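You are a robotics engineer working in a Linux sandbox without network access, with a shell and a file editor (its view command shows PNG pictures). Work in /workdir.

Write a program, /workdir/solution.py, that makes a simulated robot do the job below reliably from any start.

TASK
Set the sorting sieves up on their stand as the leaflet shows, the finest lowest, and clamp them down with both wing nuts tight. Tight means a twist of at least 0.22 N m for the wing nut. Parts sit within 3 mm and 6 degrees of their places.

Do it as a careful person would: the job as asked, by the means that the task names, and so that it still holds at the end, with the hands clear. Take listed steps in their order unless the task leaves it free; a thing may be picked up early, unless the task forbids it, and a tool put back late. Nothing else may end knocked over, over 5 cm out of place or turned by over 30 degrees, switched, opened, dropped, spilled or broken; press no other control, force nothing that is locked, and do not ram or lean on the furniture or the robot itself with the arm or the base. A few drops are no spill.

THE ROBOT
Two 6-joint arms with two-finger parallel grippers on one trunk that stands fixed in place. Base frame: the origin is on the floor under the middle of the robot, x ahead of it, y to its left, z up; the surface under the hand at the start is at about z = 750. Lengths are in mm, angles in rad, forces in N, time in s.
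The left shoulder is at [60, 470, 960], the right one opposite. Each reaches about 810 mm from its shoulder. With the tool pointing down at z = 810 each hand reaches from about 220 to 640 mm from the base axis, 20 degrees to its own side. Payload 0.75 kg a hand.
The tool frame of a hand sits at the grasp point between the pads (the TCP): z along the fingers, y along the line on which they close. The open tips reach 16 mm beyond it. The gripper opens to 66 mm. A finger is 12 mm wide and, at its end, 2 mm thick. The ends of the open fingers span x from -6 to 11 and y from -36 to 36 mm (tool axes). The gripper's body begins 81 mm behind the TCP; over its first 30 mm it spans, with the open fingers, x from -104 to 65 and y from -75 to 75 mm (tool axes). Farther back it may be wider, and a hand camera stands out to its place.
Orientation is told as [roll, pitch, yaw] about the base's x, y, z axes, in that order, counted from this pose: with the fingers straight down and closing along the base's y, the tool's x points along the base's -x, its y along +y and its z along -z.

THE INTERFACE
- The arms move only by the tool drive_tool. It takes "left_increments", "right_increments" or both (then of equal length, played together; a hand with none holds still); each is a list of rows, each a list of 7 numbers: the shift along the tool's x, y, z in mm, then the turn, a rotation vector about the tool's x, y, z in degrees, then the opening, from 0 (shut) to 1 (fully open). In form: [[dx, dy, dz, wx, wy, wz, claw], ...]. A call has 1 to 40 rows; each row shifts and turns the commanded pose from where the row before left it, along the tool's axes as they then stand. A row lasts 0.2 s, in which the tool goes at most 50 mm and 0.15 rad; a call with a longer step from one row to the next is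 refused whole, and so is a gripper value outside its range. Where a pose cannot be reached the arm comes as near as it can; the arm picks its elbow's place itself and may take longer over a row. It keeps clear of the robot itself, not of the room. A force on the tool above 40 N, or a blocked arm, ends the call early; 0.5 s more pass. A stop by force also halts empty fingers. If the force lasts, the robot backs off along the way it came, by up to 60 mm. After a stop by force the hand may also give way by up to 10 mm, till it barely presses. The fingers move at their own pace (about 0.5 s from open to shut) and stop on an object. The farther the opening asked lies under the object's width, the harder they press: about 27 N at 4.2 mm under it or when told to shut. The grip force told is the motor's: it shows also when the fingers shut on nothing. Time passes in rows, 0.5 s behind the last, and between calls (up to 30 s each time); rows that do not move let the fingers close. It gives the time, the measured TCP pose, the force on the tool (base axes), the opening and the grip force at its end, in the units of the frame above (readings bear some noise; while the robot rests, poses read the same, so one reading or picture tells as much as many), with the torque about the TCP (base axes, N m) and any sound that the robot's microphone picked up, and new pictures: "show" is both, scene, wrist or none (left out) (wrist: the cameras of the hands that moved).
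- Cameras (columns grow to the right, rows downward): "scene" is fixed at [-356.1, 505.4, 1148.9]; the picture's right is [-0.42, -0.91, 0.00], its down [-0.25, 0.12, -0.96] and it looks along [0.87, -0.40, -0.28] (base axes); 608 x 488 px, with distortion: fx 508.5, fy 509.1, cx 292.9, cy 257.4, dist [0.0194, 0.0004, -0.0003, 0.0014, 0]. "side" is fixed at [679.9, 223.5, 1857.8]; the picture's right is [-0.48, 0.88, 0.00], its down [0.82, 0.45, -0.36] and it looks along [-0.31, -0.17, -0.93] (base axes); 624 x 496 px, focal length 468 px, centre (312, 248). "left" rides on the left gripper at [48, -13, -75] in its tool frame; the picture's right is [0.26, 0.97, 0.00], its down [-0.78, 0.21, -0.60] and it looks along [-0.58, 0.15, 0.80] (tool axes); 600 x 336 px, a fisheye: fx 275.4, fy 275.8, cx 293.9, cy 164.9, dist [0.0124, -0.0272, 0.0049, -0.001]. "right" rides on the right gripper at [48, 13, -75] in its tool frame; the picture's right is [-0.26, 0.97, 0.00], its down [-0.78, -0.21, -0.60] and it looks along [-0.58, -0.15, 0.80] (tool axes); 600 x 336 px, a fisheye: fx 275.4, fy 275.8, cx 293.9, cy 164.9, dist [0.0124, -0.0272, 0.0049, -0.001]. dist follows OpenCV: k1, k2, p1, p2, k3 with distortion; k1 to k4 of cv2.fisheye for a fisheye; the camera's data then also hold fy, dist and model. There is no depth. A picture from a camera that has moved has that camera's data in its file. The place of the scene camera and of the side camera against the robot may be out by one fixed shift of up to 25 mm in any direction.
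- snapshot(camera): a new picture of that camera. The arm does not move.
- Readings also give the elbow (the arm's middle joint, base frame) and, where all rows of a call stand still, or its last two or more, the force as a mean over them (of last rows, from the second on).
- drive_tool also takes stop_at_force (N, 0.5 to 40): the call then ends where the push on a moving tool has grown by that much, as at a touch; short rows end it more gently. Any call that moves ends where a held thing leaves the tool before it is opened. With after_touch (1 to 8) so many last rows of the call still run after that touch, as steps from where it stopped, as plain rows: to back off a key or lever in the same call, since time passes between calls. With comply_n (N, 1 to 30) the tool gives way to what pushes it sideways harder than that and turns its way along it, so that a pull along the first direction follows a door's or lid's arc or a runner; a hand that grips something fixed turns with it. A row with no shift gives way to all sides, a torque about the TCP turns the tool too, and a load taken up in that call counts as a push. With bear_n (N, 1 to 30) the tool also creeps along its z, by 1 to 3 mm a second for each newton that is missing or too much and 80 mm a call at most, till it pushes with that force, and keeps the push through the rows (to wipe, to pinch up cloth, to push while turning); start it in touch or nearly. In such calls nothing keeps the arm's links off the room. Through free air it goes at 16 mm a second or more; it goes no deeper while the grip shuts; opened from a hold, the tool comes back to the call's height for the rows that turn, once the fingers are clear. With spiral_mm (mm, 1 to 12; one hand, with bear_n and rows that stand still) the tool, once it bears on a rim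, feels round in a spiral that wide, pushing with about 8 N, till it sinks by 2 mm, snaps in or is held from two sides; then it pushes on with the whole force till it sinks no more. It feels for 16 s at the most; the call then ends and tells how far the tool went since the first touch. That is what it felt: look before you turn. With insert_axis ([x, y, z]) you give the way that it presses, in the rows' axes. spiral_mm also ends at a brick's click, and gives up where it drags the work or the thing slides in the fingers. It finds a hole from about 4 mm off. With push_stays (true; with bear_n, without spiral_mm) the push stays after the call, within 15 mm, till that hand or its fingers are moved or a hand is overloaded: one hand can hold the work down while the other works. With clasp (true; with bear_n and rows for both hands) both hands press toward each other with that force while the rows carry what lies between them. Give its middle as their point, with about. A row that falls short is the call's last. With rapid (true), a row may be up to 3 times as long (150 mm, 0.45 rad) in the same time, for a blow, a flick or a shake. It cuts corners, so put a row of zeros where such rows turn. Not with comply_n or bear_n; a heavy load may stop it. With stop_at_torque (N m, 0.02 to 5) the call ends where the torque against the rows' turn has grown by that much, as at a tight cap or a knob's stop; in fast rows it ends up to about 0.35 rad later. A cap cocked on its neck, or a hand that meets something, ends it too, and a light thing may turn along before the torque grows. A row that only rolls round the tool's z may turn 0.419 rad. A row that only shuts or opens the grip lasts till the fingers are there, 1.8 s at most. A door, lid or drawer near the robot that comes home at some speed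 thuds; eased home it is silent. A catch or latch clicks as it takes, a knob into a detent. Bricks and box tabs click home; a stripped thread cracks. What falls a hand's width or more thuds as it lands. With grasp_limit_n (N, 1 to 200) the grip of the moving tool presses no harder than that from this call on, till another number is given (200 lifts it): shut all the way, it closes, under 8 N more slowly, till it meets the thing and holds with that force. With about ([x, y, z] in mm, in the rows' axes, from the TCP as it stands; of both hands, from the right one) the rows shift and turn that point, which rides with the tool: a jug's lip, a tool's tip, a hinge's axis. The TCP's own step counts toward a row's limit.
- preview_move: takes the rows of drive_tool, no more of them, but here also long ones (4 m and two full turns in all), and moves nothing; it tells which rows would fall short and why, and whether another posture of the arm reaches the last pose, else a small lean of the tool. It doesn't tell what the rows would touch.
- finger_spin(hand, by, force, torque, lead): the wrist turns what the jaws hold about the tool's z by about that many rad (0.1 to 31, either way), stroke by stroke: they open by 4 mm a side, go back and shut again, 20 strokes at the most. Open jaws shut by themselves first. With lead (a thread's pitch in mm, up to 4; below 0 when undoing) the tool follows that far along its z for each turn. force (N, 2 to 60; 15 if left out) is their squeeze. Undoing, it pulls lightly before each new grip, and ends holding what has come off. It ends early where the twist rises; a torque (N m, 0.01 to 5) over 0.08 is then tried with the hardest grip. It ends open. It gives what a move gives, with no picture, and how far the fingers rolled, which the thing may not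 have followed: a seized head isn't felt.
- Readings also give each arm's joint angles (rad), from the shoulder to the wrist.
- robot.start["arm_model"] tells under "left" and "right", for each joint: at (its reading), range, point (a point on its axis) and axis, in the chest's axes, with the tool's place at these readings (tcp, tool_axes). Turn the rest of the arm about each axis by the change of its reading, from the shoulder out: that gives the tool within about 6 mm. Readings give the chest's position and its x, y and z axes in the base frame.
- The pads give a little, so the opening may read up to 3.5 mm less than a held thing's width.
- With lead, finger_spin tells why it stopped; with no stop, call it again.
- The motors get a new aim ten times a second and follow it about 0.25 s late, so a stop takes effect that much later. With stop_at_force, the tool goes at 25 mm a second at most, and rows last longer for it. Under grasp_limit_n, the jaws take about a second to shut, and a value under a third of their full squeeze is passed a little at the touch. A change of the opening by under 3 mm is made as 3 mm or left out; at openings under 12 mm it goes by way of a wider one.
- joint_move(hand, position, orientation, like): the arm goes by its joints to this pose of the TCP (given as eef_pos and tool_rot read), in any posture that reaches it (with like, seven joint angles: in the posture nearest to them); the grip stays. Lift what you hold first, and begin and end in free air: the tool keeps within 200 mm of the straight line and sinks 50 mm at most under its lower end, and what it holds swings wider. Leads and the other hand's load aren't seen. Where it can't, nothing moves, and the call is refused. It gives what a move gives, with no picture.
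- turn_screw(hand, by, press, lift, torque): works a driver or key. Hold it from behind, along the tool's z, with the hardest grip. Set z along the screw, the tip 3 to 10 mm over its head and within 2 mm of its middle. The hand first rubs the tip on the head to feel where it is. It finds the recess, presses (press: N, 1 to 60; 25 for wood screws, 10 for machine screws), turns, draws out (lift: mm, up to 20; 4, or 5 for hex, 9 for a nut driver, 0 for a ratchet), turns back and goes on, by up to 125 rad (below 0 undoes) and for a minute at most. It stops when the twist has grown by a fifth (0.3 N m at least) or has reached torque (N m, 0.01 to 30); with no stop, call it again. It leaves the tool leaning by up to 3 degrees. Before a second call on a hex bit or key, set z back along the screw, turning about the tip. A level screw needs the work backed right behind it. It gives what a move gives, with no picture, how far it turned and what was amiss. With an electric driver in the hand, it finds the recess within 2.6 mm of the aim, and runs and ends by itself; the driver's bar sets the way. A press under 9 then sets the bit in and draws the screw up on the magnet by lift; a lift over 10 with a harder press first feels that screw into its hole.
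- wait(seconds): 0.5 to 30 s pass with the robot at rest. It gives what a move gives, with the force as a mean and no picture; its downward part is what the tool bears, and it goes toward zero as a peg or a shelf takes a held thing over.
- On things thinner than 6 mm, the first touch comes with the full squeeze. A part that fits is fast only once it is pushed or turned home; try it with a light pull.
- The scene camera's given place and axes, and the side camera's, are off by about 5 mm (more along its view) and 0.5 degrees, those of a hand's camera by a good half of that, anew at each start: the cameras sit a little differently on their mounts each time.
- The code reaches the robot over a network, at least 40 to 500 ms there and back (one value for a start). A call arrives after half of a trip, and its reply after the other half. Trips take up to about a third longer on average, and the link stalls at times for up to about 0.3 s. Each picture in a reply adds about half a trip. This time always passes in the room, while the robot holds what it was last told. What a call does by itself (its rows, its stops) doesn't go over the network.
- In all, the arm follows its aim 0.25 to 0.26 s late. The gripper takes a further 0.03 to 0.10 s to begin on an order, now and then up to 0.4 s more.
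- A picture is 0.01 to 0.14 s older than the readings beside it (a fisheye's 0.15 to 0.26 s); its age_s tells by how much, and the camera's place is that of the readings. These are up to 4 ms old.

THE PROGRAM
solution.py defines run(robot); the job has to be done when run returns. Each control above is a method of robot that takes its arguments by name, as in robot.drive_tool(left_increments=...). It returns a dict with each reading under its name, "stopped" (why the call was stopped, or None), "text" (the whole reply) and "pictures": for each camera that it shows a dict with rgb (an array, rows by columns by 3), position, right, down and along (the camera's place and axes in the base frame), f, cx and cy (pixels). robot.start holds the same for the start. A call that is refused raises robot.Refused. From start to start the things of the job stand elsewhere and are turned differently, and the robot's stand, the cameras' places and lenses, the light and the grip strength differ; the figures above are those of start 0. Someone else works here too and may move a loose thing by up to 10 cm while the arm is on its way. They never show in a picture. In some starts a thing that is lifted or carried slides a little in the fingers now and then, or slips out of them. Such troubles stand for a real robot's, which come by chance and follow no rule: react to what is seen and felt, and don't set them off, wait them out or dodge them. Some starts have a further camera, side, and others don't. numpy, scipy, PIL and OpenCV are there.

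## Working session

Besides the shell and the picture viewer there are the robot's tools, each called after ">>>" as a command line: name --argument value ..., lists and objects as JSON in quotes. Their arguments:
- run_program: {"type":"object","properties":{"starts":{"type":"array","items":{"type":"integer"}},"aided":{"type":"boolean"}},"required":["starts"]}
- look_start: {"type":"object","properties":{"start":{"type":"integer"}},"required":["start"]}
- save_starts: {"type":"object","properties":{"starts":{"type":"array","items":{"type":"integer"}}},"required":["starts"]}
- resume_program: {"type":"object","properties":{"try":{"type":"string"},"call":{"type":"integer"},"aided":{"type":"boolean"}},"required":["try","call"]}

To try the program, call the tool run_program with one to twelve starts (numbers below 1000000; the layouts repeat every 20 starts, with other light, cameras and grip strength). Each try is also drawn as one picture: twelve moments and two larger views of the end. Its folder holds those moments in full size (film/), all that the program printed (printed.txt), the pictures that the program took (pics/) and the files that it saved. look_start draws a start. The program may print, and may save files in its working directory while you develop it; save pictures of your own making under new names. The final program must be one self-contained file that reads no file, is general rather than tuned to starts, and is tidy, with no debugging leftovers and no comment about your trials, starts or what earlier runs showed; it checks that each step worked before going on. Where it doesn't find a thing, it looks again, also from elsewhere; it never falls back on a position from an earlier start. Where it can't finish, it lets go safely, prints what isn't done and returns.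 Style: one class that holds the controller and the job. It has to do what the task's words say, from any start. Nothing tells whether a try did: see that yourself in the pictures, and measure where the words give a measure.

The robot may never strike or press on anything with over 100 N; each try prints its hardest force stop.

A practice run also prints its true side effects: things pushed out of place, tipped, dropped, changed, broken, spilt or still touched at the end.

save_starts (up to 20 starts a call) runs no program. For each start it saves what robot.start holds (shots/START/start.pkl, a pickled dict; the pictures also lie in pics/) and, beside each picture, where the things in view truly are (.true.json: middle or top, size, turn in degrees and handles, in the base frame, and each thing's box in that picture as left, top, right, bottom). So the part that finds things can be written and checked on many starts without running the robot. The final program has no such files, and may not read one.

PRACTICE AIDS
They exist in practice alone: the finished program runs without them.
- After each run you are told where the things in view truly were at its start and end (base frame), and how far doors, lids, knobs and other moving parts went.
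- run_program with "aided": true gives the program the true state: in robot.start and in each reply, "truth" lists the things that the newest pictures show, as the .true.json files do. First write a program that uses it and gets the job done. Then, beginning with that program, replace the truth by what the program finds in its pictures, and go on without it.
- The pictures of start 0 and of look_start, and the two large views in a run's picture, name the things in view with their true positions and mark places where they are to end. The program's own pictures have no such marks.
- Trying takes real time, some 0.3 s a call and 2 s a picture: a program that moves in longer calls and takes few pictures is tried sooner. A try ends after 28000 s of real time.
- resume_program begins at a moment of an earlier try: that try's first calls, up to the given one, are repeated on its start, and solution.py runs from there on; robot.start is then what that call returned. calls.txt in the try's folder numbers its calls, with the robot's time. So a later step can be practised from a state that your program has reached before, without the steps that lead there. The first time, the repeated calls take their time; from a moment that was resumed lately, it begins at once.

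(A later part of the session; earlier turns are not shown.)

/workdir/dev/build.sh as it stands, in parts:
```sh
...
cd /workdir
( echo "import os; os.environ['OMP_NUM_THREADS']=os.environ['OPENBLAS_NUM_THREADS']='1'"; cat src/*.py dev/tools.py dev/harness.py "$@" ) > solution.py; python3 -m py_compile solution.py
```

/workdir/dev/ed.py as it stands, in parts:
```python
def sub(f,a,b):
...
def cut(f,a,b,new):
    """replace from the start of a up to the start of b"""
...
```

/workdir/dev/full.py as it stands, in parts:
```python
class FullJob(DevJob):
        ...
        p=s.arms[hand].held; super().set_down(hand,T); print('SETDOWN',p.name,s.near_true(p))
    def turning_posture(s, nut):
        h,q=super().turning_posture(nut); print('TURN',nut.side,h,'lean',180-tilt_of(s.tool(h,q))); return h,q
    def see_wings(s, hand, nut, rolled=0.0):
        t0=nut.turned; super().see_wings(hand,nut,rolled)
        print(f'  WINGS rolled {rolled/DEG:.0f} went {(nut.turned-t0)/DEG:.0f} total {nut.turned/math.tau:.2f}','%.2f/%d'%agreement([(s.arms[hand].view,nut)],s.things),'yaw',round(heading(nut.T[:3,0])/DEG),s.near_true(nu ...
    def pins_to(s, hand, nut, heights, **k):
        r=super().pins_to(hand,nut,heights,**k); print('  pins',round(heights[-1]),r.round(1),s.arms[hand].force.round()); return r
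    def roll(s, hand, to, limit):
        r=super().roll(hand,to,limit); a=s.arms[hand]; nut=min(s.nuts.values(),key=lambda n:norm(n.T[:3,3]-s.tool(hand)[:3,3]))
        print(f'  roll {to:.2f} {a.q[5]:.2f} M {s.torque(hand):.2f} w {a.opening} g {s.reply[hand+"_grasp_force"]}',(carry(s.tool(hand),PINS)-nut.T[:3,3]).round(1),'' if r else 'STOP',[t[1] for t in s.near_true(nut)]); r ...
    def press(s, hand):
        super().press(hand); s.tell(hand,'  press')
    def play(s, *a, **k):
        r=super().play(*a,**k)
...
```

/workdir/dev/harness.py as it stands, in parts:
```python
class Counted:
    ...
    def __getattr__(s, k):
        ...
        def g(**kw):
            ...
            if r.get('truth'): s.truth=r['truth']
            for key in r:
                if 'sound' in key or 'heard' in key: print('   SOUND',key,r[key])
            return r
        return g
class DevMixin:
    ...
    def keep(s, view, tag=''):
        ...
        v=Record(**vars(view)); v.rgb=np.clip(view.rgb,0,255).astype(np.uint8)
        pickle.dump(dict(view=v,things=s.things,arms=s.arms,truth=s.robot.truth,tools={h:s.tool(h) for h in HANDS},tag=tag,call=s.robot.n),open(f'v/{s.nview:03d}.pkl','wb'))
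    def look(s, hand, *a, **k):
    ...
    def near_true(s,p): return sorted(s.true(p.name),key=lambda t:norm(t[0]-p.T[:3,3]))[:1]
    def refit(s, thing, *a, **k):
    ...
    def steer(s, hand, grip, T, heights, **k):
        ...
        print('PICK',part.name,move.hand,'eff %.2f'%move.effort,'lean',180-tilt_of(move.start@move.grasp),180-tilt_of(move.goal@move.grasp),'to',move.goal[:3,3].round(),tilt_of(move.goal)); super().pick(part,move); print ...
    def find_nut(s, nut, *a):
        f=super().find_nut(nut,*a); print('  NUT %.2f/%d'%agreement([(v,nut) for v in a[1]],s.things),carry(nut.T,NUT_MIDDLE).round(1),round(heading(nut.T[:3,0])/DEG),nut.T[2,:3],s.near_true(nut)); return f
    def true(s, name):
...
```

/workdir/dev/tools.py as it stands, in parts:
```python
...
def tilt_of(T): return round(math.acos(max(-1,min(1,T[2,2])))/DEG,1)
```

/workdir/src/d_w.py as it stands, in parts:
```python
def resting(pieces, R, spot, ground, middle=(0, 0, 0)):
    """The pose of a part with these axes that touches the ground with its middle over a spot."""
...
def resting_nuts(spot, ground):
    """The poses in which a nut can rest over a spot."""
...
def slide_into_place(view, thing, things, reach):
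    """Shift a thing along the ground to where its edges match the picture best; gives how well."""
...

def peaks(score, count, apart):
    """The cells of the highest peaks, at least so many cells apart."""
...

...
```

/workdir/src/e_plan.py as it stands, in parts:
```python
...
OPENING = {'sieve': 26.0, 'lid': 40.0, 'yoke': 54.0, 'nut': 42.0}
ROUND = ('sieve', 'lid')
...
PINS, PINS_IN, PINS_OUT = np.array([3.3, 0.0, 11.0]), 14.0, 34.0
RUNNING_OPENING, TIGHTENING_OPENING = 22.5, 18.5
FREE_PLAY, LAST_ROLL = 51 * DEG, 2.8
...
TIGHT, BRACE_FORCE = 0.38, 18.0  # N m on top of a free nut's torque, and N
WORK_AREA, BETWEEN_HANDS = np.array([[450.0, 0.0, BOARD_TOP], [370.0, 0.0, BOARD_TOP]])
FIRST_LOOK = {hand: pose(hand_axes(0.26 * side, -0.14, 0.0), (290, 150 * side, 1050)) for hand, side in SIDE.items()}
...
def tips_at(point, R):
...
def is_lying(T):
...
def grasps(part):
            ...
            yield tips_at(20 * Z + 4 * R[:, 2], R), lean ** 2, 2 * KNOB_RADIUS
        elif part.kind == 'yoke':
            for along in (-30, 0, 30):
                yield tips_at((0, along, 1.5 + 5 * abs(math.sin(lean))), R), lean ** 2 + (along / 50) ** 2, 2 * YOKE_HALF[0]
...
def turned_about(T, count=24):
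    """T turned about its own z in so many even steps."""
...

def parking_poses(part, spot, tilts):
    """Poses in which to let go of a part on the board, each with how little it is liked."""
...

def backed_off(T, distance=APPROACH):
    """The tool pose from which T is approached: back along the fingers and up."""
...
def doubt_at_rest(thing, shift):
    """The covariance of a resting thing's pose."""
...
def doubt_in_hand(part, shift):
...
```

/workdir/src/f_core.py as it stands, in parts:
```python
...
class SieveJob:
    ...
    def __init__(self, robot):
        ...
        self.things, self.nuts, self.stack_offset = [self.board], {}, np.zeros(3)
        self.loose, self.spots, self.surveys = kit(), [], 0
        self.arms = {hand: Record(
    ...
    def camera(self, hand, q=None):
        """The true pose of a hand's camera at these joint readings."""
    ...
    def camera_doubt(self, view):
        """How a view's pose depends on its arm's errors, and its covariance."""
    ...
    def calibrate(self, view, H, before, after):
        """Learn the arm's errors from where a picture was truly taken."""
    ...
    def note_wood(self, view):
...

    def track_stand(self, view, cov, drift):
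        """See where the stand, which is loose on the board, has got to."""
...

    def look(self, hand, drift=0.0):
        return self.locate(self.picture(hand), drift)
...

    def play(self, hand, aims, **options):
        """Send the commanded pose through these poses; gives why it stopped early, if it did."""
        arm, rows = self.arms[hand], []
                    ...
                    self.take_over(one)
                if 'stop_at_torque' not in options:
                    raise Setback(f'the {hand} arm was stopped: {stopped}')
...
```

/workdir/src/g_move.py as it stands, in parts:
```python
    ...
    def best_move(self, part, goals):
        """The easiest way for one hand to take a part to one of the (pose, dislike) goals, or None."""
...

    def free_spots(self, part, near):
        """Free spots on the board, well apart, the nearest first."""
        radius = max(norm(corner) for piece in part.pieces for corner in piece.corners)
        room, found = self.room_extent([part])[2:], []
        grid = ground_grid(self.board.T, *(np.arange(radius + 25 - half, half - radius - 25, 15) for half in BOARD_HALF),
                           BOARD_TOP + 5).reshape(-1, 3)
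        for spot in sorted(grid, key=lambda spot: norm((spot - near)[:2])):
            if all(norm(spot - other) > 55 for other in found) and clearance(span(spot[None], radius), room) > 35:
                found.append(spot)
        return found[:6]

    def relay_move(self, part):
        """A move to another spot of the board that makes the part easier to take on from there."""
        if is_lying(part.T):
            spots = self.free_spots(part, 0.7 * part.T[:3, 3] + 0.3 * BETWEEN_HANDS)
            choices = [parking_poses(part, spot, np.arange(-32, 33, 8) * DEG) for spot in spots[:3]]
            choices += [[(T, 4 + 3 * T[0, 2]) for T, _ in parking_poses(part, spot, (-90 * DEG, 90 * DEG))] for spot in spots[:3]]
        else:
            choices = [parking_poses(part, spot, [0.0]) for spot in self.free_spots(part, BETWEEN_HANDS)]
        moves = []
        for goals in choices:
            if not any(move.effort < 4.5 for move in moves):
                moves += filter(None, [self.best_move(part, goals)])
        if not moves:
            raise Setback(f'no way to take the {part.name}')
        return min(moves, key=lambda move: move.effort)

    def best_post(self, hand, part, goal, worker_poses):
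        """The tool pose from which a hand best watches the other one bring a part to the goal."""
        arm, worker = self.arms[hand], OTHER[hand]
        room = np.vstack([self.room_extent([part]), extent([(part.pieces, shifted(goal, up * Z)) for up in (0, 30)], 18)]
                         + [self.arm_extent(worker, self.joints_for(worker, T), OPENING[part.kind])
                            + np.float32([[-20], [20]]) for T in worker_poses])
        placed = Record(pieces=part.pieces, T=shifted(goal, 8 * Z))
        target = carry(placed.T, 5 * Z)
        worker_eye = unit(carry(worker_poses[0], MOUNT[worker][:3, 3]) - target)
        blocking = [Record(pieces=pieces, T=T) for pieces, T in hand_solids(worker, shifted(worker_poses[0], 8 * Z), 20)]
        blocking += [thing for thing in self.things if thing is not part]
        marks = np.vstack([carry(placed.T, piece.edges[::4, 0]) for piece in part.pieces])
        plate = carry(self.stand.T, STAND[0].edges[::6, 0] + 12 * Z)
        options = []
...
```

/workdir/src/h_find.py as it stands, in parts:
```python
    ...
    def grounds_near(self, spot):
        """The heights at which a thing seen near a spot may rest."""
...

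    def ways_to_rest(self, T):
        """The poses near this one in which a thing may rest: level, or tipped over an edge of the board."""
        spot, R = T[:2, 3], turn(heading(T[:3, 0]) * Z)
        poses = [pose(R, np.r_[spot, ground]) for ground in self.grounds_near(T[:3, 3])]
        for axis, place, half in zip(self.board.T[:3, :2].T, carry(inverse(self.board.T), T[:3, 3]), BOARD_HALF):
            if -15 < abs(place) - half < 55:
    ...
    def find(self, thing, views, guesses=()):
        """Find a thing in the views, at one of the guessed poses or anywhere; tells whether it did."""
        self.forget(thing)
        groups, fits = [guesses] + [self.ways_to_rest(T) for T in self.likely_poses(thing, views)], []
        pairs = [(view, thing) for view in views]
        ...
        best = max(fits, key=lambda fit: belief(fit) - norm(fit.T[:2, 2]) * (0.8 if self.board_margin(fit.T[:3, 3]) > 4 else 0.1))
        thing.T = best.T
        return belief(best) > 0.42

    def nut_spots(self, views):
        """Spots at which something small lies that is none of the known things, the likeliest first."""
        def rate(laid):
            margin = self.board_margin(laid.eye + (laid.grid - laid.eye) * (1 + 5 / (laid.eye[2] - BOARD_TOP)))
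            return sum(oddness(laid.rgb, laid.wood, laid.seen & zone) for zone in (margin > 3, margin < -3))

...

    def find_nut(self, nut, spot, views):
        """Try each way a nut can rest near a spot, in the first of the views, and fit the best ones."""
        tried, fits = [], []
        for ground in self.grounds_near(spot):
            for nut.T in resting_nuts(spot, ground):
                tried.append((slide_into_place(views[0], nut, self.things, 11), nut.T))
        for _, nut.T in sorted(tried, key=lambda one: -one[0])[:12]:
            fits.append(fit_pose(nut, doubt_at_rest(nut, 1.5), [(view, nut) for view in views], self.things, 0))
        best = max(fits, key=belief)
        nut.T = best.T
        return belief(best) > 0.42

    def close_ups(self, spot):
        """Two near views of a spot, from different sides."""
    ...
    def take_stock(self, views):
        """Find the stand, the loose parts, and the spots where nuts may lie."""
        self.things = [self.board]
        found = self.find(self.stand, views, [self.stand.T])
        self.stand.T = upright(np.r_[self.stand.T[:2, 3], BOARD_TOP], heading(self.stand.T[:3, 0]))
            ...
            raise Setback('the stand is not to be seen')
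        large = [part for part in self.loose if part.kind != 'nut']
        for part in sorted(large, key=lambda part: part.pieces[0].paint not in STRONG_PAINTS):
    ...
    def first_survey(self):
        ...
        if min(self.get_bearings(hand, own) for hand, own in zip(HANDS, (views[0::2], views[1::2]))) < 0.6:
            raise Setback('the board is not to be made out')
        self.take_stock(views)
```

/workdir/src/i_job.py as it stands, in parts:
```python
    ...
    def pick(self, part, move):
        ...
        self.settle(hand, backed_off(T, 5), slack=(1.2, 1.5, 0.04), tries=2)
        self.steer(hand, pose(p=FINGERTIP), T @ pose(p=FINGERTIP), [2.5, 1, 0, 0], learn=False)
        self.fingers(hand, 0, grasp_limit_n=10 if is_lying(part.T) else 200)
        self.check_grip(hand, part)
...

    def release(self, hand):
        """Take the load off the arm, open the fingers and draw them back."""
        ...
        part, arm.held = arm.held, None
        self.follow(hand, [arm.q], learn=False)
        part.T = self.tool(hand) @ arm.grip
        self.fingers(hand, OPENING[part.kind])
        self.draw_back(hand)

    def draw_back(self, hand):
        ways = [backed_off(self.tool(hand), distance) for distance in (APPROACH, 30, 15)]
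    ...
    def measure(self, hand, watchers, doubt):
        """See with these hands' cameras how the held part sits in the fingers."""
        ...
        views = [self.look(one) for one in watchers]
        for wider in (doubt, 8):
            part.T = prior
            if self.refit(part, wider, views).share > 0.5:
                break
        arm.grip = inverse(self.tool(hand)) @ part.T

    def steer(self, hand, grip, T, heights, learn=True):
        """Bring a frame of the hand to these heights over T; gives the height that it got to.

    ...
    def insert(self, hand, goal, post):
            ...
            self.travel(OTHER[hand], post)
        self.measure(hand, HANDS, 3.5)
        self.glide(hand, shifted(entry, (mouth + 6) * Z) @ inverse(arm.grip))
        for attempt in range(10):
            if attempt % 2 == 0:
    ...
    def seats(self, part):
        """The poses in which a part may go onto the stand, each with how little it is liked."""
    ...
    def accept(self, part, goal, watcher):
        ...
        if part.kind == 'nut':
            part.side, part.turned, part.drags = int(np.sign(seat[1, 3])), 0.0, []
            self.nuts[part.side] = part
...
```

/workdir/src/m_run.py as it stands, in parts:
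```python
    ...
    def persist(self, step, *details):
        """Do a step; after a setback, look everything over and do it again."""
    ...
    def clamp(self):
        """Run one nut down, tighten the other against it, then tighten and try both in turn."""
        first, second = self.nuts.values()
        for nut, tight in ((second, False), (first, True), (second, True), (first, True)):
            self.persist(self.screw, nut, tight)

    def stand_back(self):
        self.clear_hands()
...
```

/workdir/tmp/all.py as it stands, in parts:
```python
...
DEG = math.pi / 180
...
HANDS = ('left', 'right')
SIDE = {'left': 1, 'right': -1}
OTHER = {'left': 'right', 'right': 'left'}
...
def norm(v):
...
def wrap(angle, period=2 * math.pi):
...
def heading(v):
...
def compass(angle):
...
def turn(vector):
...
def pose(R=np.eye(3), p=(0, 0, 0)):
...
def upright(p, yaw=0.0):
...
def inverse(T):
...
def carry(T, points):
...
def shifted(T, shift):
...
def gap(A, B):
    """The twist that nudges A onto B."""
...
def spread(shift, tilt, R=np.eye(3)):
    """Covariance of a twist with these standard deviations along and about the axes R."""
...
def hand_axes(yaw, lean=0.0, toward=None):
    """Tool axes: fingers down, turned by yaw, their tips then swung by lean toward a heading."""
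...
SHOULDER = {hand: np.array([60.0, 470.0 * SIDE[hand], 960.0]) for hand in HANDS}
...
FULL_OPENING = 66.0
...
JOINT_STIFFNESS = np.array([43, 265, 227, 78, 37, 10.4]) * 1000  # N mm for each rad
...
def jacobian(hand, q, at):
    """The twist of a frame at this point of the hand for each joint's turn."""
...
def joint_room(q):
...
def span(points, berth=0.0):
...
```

View /workdir/tmp/m.png

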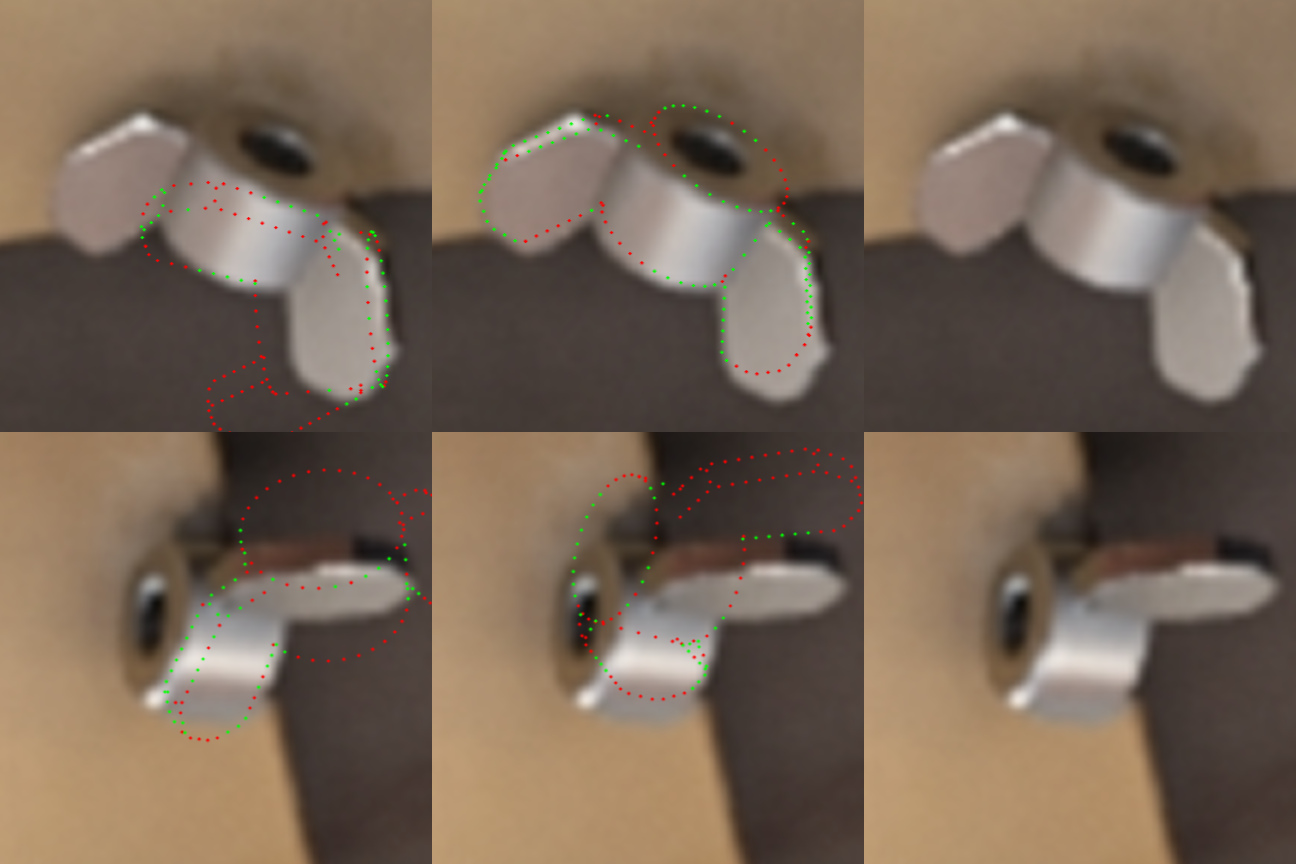

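```bash
cd /workdir; cp -r src /workdir/tmp/src_033; cat > tmp/ed1.py <<'E'
exec(open('/workdir/dev/ed.py').read())
import os; os.chdir('/workdir')
E
cat dev/ed.py; cat > src/j_stand.py <<'E'

    # ------------------------------------------------------------ handling the stand

    def check_stand(self, view):
        share, count = agreement([(view, self.stand)], self.things)
        if share < 0.35 and count > 40:
            raise Setback('the stand is no longer where it was')

    def reach_for(self, hand, spots, point, opening, room):
        """Bring a point of the hand to one of these spots of the stand, in the easiest way."""
        options = []
        for spot, swing, lean in itertools.product(carry(self.stand.T, spots), np.arange(-30, 31, 15) * DEG,
                                                   np.arange(20, 69, 8) * DEG):
            R = hand_axes(heading(spot - SHOULDER[hand]) + swing, lean)
            T = pose(R, spot - R @ point)
            options.append((self.effort(hand, T, opening, room) + lean ** 2 + swing ** 2, inverse(self.stand.T) @ T))
        effort, hold = min(options, key=lambda option: option[0])
        if effort == math.inf:
            raise Setback(f'no way for the {hand} hand to hold the stand')
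        self.arms[hand].claw = 0.5
        self.travel(hand, backed_off(self.stand.T @ hold))
        self.check_stand(self.look(hand, drift=2))
        self.fingers(hand, opening, grasp_limit_n=200)
        self.glide(hand, self.stand.T @ hold, 15)

    def slide_stand(self, way):
        """Take hold of both rods low down and walk the stand that far over the board."""
        rods, holds = {hand: np.array([0, side * ROD_OFFSET, 45.0]) for hand, side in SIDE.items()}, {}
        self.clear_hands()
        for hand, arm in self.arms.items():
            self.reach_for(hand, [rods[hand]], PAD_MIDDLE, ROD_OPENING, self.room_extent() + np.float32([[-4], [4]]))
            self.settle(hand, shifted(self.tool(hand), carry(self.stand.T, rods[hand]) - carry(self.tool(hand), PAD_MIDDLE)),
                        slack=(1.5, 4, 0.05), tries=2)
            self.fingers(hand, 0)
            if not 1.5 < arm.opening < 9:
                raise Setback(f'the {hand} hand has no hold of its rod')
            holds[hand] = self.tool(hand)
        grips, count = {hand: inverse(holds[hand]) @ self.stand.T for hand in HANDS}, 2 + int(norm(way) / 10)
        for step, hand in zip(range(1, count + 2), itertools.cycle(HANDS)):
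            self.glide(hand, shifted(holds[hand], way * min(1, step / count) - Z), 10, learn=False)
            left, right = (carry(self.tool(one) @ grips[one], rods[one]) for one in HANDS)
            self.place_stand(upright((left + right) / 2, heading(left - right) - 90 * DEG))
        for hand in HANDS:
            self.let_go(hand, ROD_OPENING)
        for hand in HANDS:
            self.check_stand(self.look(hand, drift=2))

    def draw_stand_near(self):
        """Slide the stand toward the robot if the hands would have to lean far to turn its nuts."""
        def distance(way):
            return max(min(norm((nut.T[:3, 3] + way - SHOULDER[hand])[:2]) for hand in HANDS) for nut in self.nuts.values())

        ways = [-length * self.board.T[:3, 0] for length in range(0, 120, 5)]
        ways = [way for way in ways if self.board_margin(carry(self.stand.T, STAND[0].corners) + way).min() > 3]
        if ways and distance(0) > max(EASY_REACH + 25, distance(ways[-1]) + 15):
            self.slide_stand(next((way for way in ways if distance(way) < EASY_REACH), ways[-1]))

    def put_stand_back(self):
        for _ in range(3):
            way = carry(self.board.T, self.stand_place) - self.stand.T[:3, 3]
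            if norm(way) < 20:
                return
            self.slide_stand(way)
        raise Setback('the stand does not slide back')
E
cat > src/k_clamp.py <<'E'

    # ------------------------------------------------------------ turning the nuts

    def place_nut(self, nut, yaw):
        """Note a nut's pose on its rod from how far it has been turned."""
        nut.T = upright(carry(self.stand.T, (0, nut.side * ROD_OFFSET, nut.height - PITCH * nut.turned / math.tau)), yaw)

    def turning_posture(self, nut):
        """The hand that stands most upright over a nut with its elbow well bent, and its joint readings there."""
        for lean, hand in itertools.product(np.arange(4, 40) * DEG, HANDS):
            R = hand_axes(heading(nut.T[:3, 3] - SHOULDER[hand]), lean)
            q = self.joints_for(hand, pose(R, carry(nut.T, PINS_OUT * Z) - R @ PINS))
            if q[2] > max(0.7, 1.3 - 1.5 * lean) and joint_room(q) > 0.03:
                return hand, q
        raise Setback('no hand reaches the wing nut')

    def brace(self, hand, sweep):
        """Set the shut fingers on the stand's plate, clear of the room that the other hand sweeps."""
        corners = [(-36, 44 * side, PLATE_HEIGHT + 6) for side in (-1, 1)]
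        self.reach_for(hand, corners, FINGERTIP, 0, np.vstack([self.room_extent(), sweep]))
        self.glide(hand, shifted(self.tool(hand), (BOARD_TOP + PLATE_HEIGHT - 1 - carry(self.tool(hand), FINGERTIP)[2]) * Z),
                   15, learn=False)
        self.press(hand)

    def press(self, hand):
        q = self.arms[hand].q
        step = jacobian(hand, q, carry(self.tool(hand), FINGERTIP))[2] * -BRACE_FORCE / JOINT_STIFFNESS
        self.follow(hand, list(np.linspace(q, q + step, 7)[1:]), learn=False)

    def work_nut(self, hand, path, learn=False, **options):
        """Move the hand that turns a nut; tells whether it got there. A stop ends the other hand's push."""
        stopped = self.follow(hand, path, learn, harmless=('torque grew', 'left the tool'), **options)
        if stopped:
            self.press(OTHER[hand])
        return not stopped

    def with_pins_at(self, hand, q, point, joints=(1, 3, 4)):
        """The posture q, changed in these joints alone so that the point lies between the fingers."""
        q, joints = q.copy(), list(joints)
        for _ in range(2):
            here = carry(self.tool(hand, q), PINS)
            q[joints] += np.linalg.lstsq(jacobian(hand, q, here)[:3, joints], point - here, rcond=None)[0]
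        return q

    def pins_off(self, hand, nut):
        """How far the fingers' middle is from a nut's axis, and how high over its foot."""
        off = carry(self.tool(hand), PINS) - nut.T[:3, 3]
        return norm(off[:2]), off[2]

    def pins_to(self, hand, nut, heights, learn=False):
        """Move the fingers along a nut's axis."""
        q = self.arms[hand].q
        self.work_nut(hand, [self.with_pins_at(hand, q, carry(nut.T, height * Z)) for height in heights], learn)

    def torque(self, hand):
        return -self.arms[hand].moment @ self.tool(hand)[:3, 2]

    def roll(self, hand, nut, to, limit):
        """Roll the hand about the line midway between its fingers; tells whether it got there."""
        arm, point = self.arms[hand], carry(self.tool(hand), PINS)
        path = [self.with_pins_at(hand, np.r_[arm.q[:5], angle], point, (3, 4))
                for angle in np.linspace(arm.q[5], to, 2 + int(abs(to - arm.q[5]) / 0.14))[1:]]
        free = self.work_nut(hand, path, stop_at_torque=limit)
        nut.pushed = max(nut.pushed, arm.q[5] - nut.entered_at - FREE_PLAY)
        return free

    def hover(self, hand, nut):
        """Hold the fingers over both sides of the wings, with room to roll on."""
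        arm, wings = self.arms[hand], compass(heading(nut.T[:3, 0]) - nut.pushed)
        angle = min(np.arange(-2.7, 0.45, 0.03), key=lambda a: abs(self.tool(hand, np.r_[arm.q[:5], a])[:3, 1] @ wings))
        if abs(angle - arm.q[5]) > 0.2:
            self.play(hand, [arm.aim @ upright((0, 0, 0), (angle - arm.q[5]) * share) for share in (0.5, 1)])
        if (np.abs(arm.q - nut.posture)[[0, 2]] > (0.018, 0.05)).any():
            q = self.with_pins_at(hand, np.r_[nut.posture[:5], arm.q[5]], carry(nut.T, (PINS_OUT + 2) * Z))
            self.work_nut(hand, list(np.linspace(arm.q, q, 4)[1:]), learn=True)
        for _ in range(2):
            aside, height = self.pins_off(hand, nut)
            if aside > 1.6 or abs(height - PINS_OUT) > 6:
                self.pins_to(hand, nut, [PINS_OUT - 3] * 2, learn=True)

    def see_wings(self, hand, nut):
        """Look just where a nut is, and how far it has followed the hand."""
        self.hover(hand, nut)
        view, expected, poses = self.look(hand, drift=1.5), heading(nut.T[:3, 0]) - nut.pushed, []
        nut.turned += nut.pushed
        slip, nut.pushed = min(45 * DEG, nut.pushed / 2), 0.0
        for yaw in np.arange(0, 180, 9) * DEG:
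            self.place_nut(nut, yaw)
            poses.append(nut.T)
        best = best_fit(nut, poses, [view], self.things, 4, lambda: spread(1, (0.005, 0.005, 0.1)), 6)
        self.place_nut(nut, expected)
        if belief(best) < 0.4:
            raise Setback('the wing nut is not to be seen on its rod')
        nut.turned += wrap(expected - heading(best.T[:3, 0]) + slip, math.pi) - slip
        nut.T = upright(best.T[:3, 3], heading(best.T[:3, 0]))

    def enter(self, hand, nut):
        """Lower the fingers on both sides of a nut's hub."""
        for _ in range(5):
            self.hover(hand, nut)
            for heights in ([11, 6, 2.5, 0, 0], [0, 0], [0, 0], [0, 0]):
                self.pins_to(hand, nut, PINS_IN + np.array(heights))
                aside, height = self.pins_off(hand, nut)
                if aside < 2.5 and -3.5 < height - PINS_IN < 2.5:
                    nut.entered_at = self.arms[hand].q[5]
                    return
                if aside > 4:
                    break
            self.leave(hand, nut)
        raise Setback('the fingers do not get down beside the wing nut')

    def leave(self, hand, nut):
        self.arms[hand].claw = RUNNING_OPENING / FULL_OPENING
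        for extra in (0, 2, 4, 6):
            height = self.pins_off(hand, nut)[1]
            if height < PINS_OUT - 6:
                self.pins_to(hand, nut, np.linspace(height + 4, PINS_OUT + extra, 4))
        self.see_wings(hand, nut)

    def attend_to(self, nut):
        """Bring one hand over a nut and hold the stand down with the other; gives the first."""
        self.clear_hands()
        self.place_nut(nut, heading(nut.T[:3, 0]))
        hand, q = self.turning_posture(nut)
        nut.posture, self.arms[hand].claw = q, 1.0
        self.travel(hand, shifted(self.tool(hand, q), 10 * Z))
        self.check_stand(self.look(hand, drift=2))
        self.fingers(hand, RUNNING_OPENING, grasp_limit_n=200)
        self.brace(OTHER[hand], np.vstack([self.arm_extent(hand, np.r_[q[:5], a]) for a in np.arange(-2.8, 2.9, 0.4)]))
        self.see_wings(hand, nut)
        return hand

    def run_down(self, hand, nut):
        """Turn a nut down its rod, stroke by stroke, till it is about to bear on the yoke."""
        for _ in range(30):
            left = SNUG_TURNS * math.tau - nut.turned
            if left < 0.4:
                return
            self.enter(hand, nut)
            free = self.roll(hand, nut, min(nut.entered_at + FREE_PLAY + min(left, LONGEST_STROKE), LAST_ROLL), 0.3)
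            nut.drags += [self.torque(hand)] * free
            self.leave(hand, nut)
            if not free and left < math.tau:
                return
        raise Setback('the wing nut does not run down its rod')

    def tighten(self, hand, nut):
        """Turn a nut on in small steps till two readings in a row show that it is tight."""
        arm, drag = self.arms[hand], np.median(nut.drags)
        for _ in range(10):
            self.enter(hand, nut)
            self.fingers(hand, TIGHTENING_OPENING)
            angle, torques = nut.entered_at + FREE_PLAY - 0.2, [0.0]
            end = min(angle + LONGEST_STROKE, LAST_ROLL)
            while (angle < end and min(torques[-2:]) < TIGHT and self.pins_off(hand, nut)[0] < 8
                   and self.roll(hand, nut, angle, 1.0)):
                torques.append(self.torque(hand) - drag)
                angle += 0.03 if torques[-1] > TIGHT else 0.2 if len(torques) > 4 and max(torques[-2:]) < 0.12 else 0.1
            self.fingers(hand, RUNNING_OPENING + 5)
            self.roll(hand, nut, arm.q[5] - 0.4, 1.0)
            self.leave(hand, nut)
            if min(torques[-2:]) > TIGHT:
                return
        raise Setback('the wing nut does not come tight')

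    def screw(self, nut, tight):
        hand = self.attend_to(nut)
        self.run_down(hand, nut)
        if tight:
            self.tighten(hand, nut)
E
```

```text
def sub(f,a,b):
    f='/workdir/'+(f if '/' in f else 'src/'+f); s=open(f).read(); assert s.count(a)==1,(f,a,s.count(a)); open(f,'w').write(s.replace(a,b))
def cut(f,a,b,new):
    """replace from the start of a up to the start of b"""
    f='/workdir/'+(f if '/' in f else 'src/'+f); s=open(f).read(); assert s.count(a)==1,(f,a,s.count(a)); i=s.index(a); k=s.index(b,i+1) if b else len(s); open(f,'w').write(s[:i]+new+s[k:])
```

```bash
cd /workdir; cat > tmp/ed1.py <<'E'
exec(open('/workdir/dev/ed.py').read())
sub('k_clamp.py',"best = best_fit(nut, poses, [view], self.things, 4, lambda: spread(1, (0.005, 0.005, 0.1)), 6)","best = best_fit(nut, poses, [view], self.things, 4, 6)")
# vision
sub('d_w.py',"def peaks(score",'''def best_fit(thing, poses, views, things, reach, count):
    """Slide a thing into place in the first view from each of the poses, and fit the best few to all views."""
    tried, fits = [], []
    for thing.T in poses:
        tried.append((slide_into_place(views[0], thing, things, reach), thing.T))
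    for _, thing.T in sorted(tried, key=lambda one: -one[0])[:count]:
        fits.append(fit_pose(thing, doubt_at_rest(thing, 1.3), [(view, thing) for view in views], things, 0))
    return max(fits, key=belief)


def peaks(score''')
# plan
cut('e_plan.py',"RUNNING_OPENING, TIGHTENING","WORK_AREA, BETW",'''RUNNING_OPENING, TIGHTENING_OPENING = 22.5, 17.5
FREE_PLAY, LAST_ROLL = 51 * DEG, 2.8
LONGEST_STROKE = 150 * DEG  # under half a turn, so that the wings show how far the nut went
SNUG_TURNS = 5.75  # just short of the yoke, which one nut alone would only tip
TIGHT, BRACE_FORCE = 0.34, 18.0  # N m on top of a free nut's torque, and N
EASY_REACH = 580.0  # from a shoulder to a nut over which the hand stands nearly upright
PAD_MIDDLE, ROD_OPENING = np.array([3.0, 0.0, 5.0]), 26.0
''')
sub('e_plan.py','''        elif part.kind == 'yoke':
            for along''','''        elif part.kind == 'yoke' and is_lying(part.T):
            for T in turned_about(pose(turn(np.sign(part.T[2, 0]) * 90 * DEG * Y), YOKE_HEIGHT / 2 * Z), 2):
                yield T @ tips_at(4 * Z, R), lean ** 2, YOKE_HEIGHT
        elif part.kind == 'yoke':
            for along''')
cut('e_plan.py',"def parking_poses","def backed_off",'''def parking_poses(part, spot, tilts, axis=X):
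    """Poses in which to let go of a part on the board, each with how little it is liked."""
    return [(resting(part.pieces, turn(yaw * Z) @ turn(tilt * axis), spot, BOARD_TOP), 2 * math.sin(2 * tilt) ** 2)
            for tilt in np.array(tilts) * DEG for yaw in np.arange(0, 360, 20) * DEG]


''')
# core
sub('f_core.py',"self.loose, self.spots, self.surveys = kit(), [], 0","self.loose, self.spots, self.surveys, self.stand_place = kit(), [], 0, STAND_ON_BOARD")
cut('f_core.py',"    def track_stand","    def look(",'''    def place_stand(self, T):
        """Note the stand's pose, level on the board; the nuts on its rods go along."""
        T = upright(np.r_[T[:2, 3], BOARD_TOP], heading(T[:3, 0]))
        for thing in [*self.nuts.values(), self.stand]:
            thing.T = T @ inverse(self.stand.T) @ thing.T

    def track_stand(self, view, cov, drift):
        """Take the stand, which is loose on the board, to have moved if a view fits clearly better so."""
        movers, pairs = [view, self.stand], [(view, self.board), (view, self.stand)]
        priors = [self.camera(view.hand, view.q), self.stand.T]
        doubt, view.T = spread((drift, drift, 0.01), (1e-5, 1e-5, drift / 70)), priors[0]
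        fit_pose(self.stand, doubt, pairs[1:], self.things, 2)
        refine_poses(movers, priors, block_diag(cov, doubt), pairs, self.things)
        view.T = priors[0]
        fit, found, self.stand.T = fit_pose(view, cov, pairs, self.things), self.stand.T, priors[1]
        if fit.share > max(view.fit.share + 0.08, 0.55):
            view.fit = fit
            self.place_stand(found)
        view.T = view.fit.T

    def locate(self, view, drift=0.0):
        """Find where a picture was taken from the board and the stand, which may have drifted."""
        H, cov = self.camera_doubt(view)
        view.T = self.camera(view.hand, view.q)
        self.note_wood(view)
        searches = 4 if np.trace(cov[3:, 3:]) > 0.015 ** 2 else 1
        view.fit = fit_pose(view, cov, [(view, thing) for thing in self.things[:2]], self.things, searches)
        if drift and view.fit.share < 0.75:
            self.track_stand(view, cov, drift)
        if view.fit.share > 0.55 and view.fit.count > 25 * searches:
            self.calibrate(view, H, cov, view.fit.cov)
        view.T = self.camera(view.hand, view.q)
        return view

''')
sub('f_core.py','''    def play(self, hand, aims, **options):
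        """Send the commanded pose through these poses; gives why it stopped early, if it did."""''','''    def play(self, hand, aims, harmless=(), **options):
        """Send the commanded pose through these poses; gives the harmless cause of an early stop, if any."""''')
sub('f_core.py',"if 'stop_at_torque' not in options:","if not any(cause in stopped for cause in harmless):")
# moves
cut('g_move.py',"    def free_spots","    def best_post",'''    def free_spots(self, part, near):
        """Free spots on the board, well apart, the near and roomy ones first."""
        radius = max(norm(corner[:2]) for piece in part.pieces for corner in piece.corners)
        room, rated, found = self.room_extent([part])[2:], [], []
        grid = ground_grid(self.board.T, *(np.arange(radius + 5 - half, half - radius - 5, 10) for half in BOARD_HALF),
                           BOARD_TOP + 5)
        for spot in grid.reshape(-1, 3):
            free = min(clearance(span(spot[None], radius), room), self.board_margin(spot) - radius + 10)
            if free > 8:
                rated.append((norm((spot - near)[:2]) + 5 * max(0, 42 - free), spot))
        for _, spot in sorted(rated, key=lambda one: one[0]):
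            if all(norm(spot - other) > 55 for other in found):
                found.append(spot)
        return found

    def relay_goals(self, part):
        """Sets of poses on the board from which a part is easier to take on to the stand."""
        if not is_lying(part.T) or part.kind in ROUND:
            for spot in self.free_spots(part, BETWEEN_HANDS)[:6]:
                goals = parking_poses(part, spot, [0])
                if part.kind not in ROUND or self.best_move(Record(**{**vars(part), 'T': goals[0][0]}), self.seats(part)):
                    yield goals
            return
        spots = self.free_spots(part, 0.7 * part.T[:3, 3] + 0.3 * BETWEEN_HANDS)[:3]
        if part.kind == 'yoke':
            yield from (parking_poses(part, spot, [-120, -60, 60, 120], Y) for spot in spots)
        else:
            yield from (parking_poses(part, spot, range(-32, 33, 8)) for spot in spots)
            yield from ([(T, 4 + 3 * T[0, 2]) for T, _ in parking_poses(part, spot, [-90, 90])] for spot in spots)

    def relay_move(self, part):
        """An easy move of a part to another spot of the board."""
        moves = []
        for goals in self.relay_goals(part):
            moves += filter(None, [self.best_move(part, goals)])
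            if moves and moves[-1].effort < 4.5:
                break
        if not moves:
            raise Setback(f'no way to take the {part.name}')
        return min(moves, key=lambda move: move.effort)

''')
# finding
sub('h_find.py','''    def ways_to_rest(self, T):
        """The poses near this one in which a thing may rest: level, or tipped over an edge of the board."""''','''    def ways_to_rest(self, thing, T):
        """The poses near this one in which a thing may rest: level, on edge, or tipped over the board's edge."""''')
sub('h_find.py',"        for axis, place, half in zip(self.board.T","""        if thing.kind == 'yoke':
            poses += [resting(YOKE, R @ turn(90 * DEG * Y), spot + R[:2, 0] * aside, level[2, 3], YOKE_HEIGHT / 2 * Z)
                      for level in poses for aside in (-10, 0, 10)]
        for axis, place, half in zip(self.board.T""")
sub('h_find.py',"self.ways_to_rest(T) for","self.ways_to_rest(thing, T) for")
sub('h_find.py','''        thing.T = best.T
        return belief(best) > 0.42

    def nut_spots''','''        thing.T = best.T
        if belief(best) < 0.6:
            leaning = fit_pose(thing, doubt_in_hand(thing, 5), pairs, self.things + [thing], 3)
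            best = leaning if belief(leaning) > belief(best) + 0.15 else best
            thing.T = best.T
        return belief(best) > 0.42

    def nut_spots''')
cut('h_find.py',"    def find_nut","    def close_ups",'''    def find_nut(self, nut, spot, views):
        """Try each way a nut can rest near a spot, and once more round the best fit if that is poor."""
        eye, fits = views[0].T[:3, 3], []
        while len(fits) < 2 and not any(belief(fit) > 0.6 for fit in fits):
            poses = [T for ground in self.grounds_near(spot)
                     for T in resting_nuts(spot + (eye - spot) * (ground + 7 - spot[2]) / (eye - spot)[2], ground)]
            fits.append(best_fit(nut, poses, views, self.things, 11, 12))
            spot = carry(fits[-1].T, NUT_MIDDLE)
        best = max(fits, key=belief)
        nut.T = best.T
        return belief(best) > 0.42

''')
cut('h_find.py',"        self.things = [self.board]\n        found = self.find(self.stand","        large = [part",'''        self.things, before = [self.board], self.stand.T
        found = self.find(self.stand, views, [before])
        after, self.stand.T = self.stand.T, before
        self.things += [self.stand, *self.nuts.values()]
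        if not found:
            raise Setback('the stand is not to be seen')
        if self.stand.pieces is STAND or norm(gap(before, after) * [1, 1, 0, 0, 0, 60]) > 2:
            self.place_stand(after)
''')
sub('h_find.py','''            raise Setback('the board is not to be made out')
        self.take_stock(views)''','''            raise Setback('the board is not to be made out')
        self.take_stock(views)
        self.stand_place = carry(inverse(self.board.T), self.stand.T[:3, 3])''')
# job
sub('i_job.py','''        self.steer(hand, pose(p=FINGERTIP), T @ pose(p=FINGERTIP), [2.5, 1, 0, 0], learn=False)
        self.fingers(hand, 0, grasp_limit_n=10 if is_lying(part.T) else 200)''','''        for heights in ([2.5, 1, 0, 0], [0, 0], [-1, -1]):
            if self.steer(hand, pose(p=FINGERTIP), T @ pose(p=FINGERTIP), heights, learn=False) < 1.8:
                break
        self.fingers(hand, 0, grasp_limit_n=10 if part.kind == 'nut' and is_lying(part.T) else 200)''')
cut('i_job.py',"    def release","    def draw_back",'''    def let_go(self, hand, opening):
        """Take the load off the arm, open the fingers and draw them back."""
        arm = self.arms[hand]
        self.follow(hand, [arm.q], learn=False)
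        if arm.held:
            arm.held.T, arm.held = self.tool(hand) @ arm.grip, None
        self.fingers(hand, opening)
        self.draw_back(hand)

    def release(self, hand):
        self.let_go(hand, OPENING[self.arms[hand].held.kind])

''')
sub('i_job.py','''                self.follow(hand, [arm.q], learn=False)
                if arm.opening > 0.6:
                    self.fingers(hand, max(arm.opening + 6, arm.claw * FULL_OPENING))
                self.draw_back(hand)
''','''                self.let_go(hand, max(arm.opening + 10, arm.claw * FULL_OPENING) if arm.opening > 0.6 else 0)
''')
sub('i_job.py','''        for wider in (doubt, 8):
            part.T = prior
            if self.refit(part, wider, views).share > 0.5:
                break
        arm.grip''','''        for wider in (doubt, 8):
            part.T = prior
            fit = self.refit(part, wider, views)
            if fit.share > 0.5:
                break
        if fit.share < 0.3:
            raise Setback(f'the {part.name} is not to be seen in the hand')
        arm.grip''')
sub('i_job.py','''        self.measure(hand, HANDS, 3.5)
''','''        self.measure(hand, HANDS, 3.5)
        self.check_stand(self.arms[OTHER[hand]].view)
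''')
sub('i_job.py',"for attempt in range(10):","for attempt in range(14):")
sub('i_job.py',"part.side, part.turned, part.drags = int(np.sign(seat[1, 3])), 0.0, []","part.side, part.turned, part.pushed, part.drags = int(np.sign(seat[1, 3])), 0.0, 0.0, [0.1]")
sub('m_run.py','''        first, second = self.nuts.values()
''','''        first, second = self.nuts.values()
        self.persist(self.draw_stand_near)
''')
sub('m_run.py','''            self.persist(self.screw, nut, tight)
''','''            self.persist(self.screw, nut, tight)
        self.persist(self.put_stand_back)
''')
# dev
sub('dev/harness.py',"""            for key in r:
                if 'sound' in key or 'heard' in key: print('   SOUND',key,r[key])
""","""            for l in r.get('text','').split('\\n'):
                if any(w in l.lower() for w in ('thud','crack','click','sound','heard')): print('   SOUND c%d'%s.n,l[:120])
""")
sub('dev/harness.py',"arms=s.arms,","arms={h:Record(**{k:x for k,x in vars(a).items() if k!='view'}) for h,a in s.arms.items()},")
cut('dev/full.py',"    def turning_posture","    def press",'''    def turning_posture(s, nut):
        h,q=super().turning_posture(nut); print('TURN',nut.side,h,'lean',180-tilt_of(s.tool(h,q)),'q2 %.2f'%q[2]); return h,q
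    def place_stand(s, T):
        super().place_stand(T); print('  STAND',sys._getframe(1).f_code.co_name,(s.stand.T-s.board.T)[:2,3].round(1),round(heading(s.stand.T[:3,0])/DEG,1),[t[:3] for t in s.true('stand')+s.true('board')],[a.force.round() for a in s.arms.values()])
    def see_wings(s, hand, nut):
        t0,p=nut.turned,nut.pushed; super().see_wings(hand,nut)
        print(f'  WINGS pushed {p/DEG:.0f} went {(nut.turned-t0)/DEG:.0f} total {nut.turned/math.tau:.2f}','%.2f/%d'%agreement([(s.arms[hand].view,nut)],s.things),'yaw',round(heading(nut.T[:3,0])/DEG),s.near_true(nut),'off',(carry(inverse(s.stand.T),nut.T[:3,3])[:2]-[0,58*nut.side]).round(1),'dq',(s.arms[hand].q-nut.posture)[[0,2]].round(3))
    def pins_to(s, hand, nut, heights, **k):
        super().pins_to(hand,nut,heights,**k); print('  pins',round(heights[-1]),(carry(s.tool(hand),PINS)-nut.T[:3,3]).round(1),s.arms[hand].force.round())
    def roll(s, hand, nut, to, limit):
        r=super().roll(hand,nut,to,limit); a=s.arms[hand]
        print(f'  roll {to:.2f} {a.q[5]:.2f} M {s.torque(hand):.2f} w {a.opening} g {s.reply[hand+"_grasp_force"]}',(carry(s.tool(hand),PINS)-nut.T[:3,3]).round(1),'' if r else 'STOP',[t[1] for t in s.near_true(nut)]); return r
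''')
E
python3 tmp/ed1.py && python3 -m pyflakes <(cat src/*.py) 2>&1 | head; cat dev/e16.py | head -30; ls runs/033_start48 | grep "ck_" | sort -t_ -k2 -n | tr '\n' ' '; grep -A1 CHECKPOINT runs/033_start48/printed.txt | grep -B1 "STEP screw" | head -2;  grep -A1 CHECKPOINT runs/033_start49/printed.txt | grep -B1 "STEP screw" | head -2
```

```text
python3.13: No module named pyflakes
def run(robot):
  try:
    j=DevJob(Counted(robot)); j.restore('/workdir/runs/027_start19/ck_b1.pkl')
    for s,n in j.nuts.items(): n.side=s; n.turned=0.
    for s,extra in ((1,19),(-1,0)):
        nut=j.nuts[s]; h=take_up(j,nut,extra); j.checkpoint(f'up{s}')
        for k in range(16):
            left=5.3*math.tau-nut.turned
            if left<.4: break
            if one_stroke(j,h,nut,min((2.8,1.9)[k%2],j.roll_across(h,nut)+math.pi/2-PIN_LEAD+left)): break
        j.checkpoint(f'down{s}')
  except Exception: traceback.print_exc(file=sys.stdout)
  print(' '*3000)
ck_0.pkl ck_26.pkl ck_53.pkl ck_67_fail.pkl ck_121.pkl ck_147.pkl ck_177.pkl ck_204.pkl ck_233.pkl ck_253.pkl ck_269_fail.pkl ck_323.pkl ck_343.pkl ck_422.pkl ck_501_fail.pkl ck_566_fail.pkl ck_783_fail.pkl ck_867_fail.pkl ck_922_fail.pkl ck_975.pkl ck_1053_fail.pkl ck_1151_fail.pkl ck_1199_fail.pkl ck_1243_fail.pkl ck_1288_fail.pkl ck_1326_fail.pkl CHECKPOINT 422 422
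STEP screw ['wing nut', False] t778
CHECKPOINT 370 370
STEP screw ['wing nut', False] t782
```

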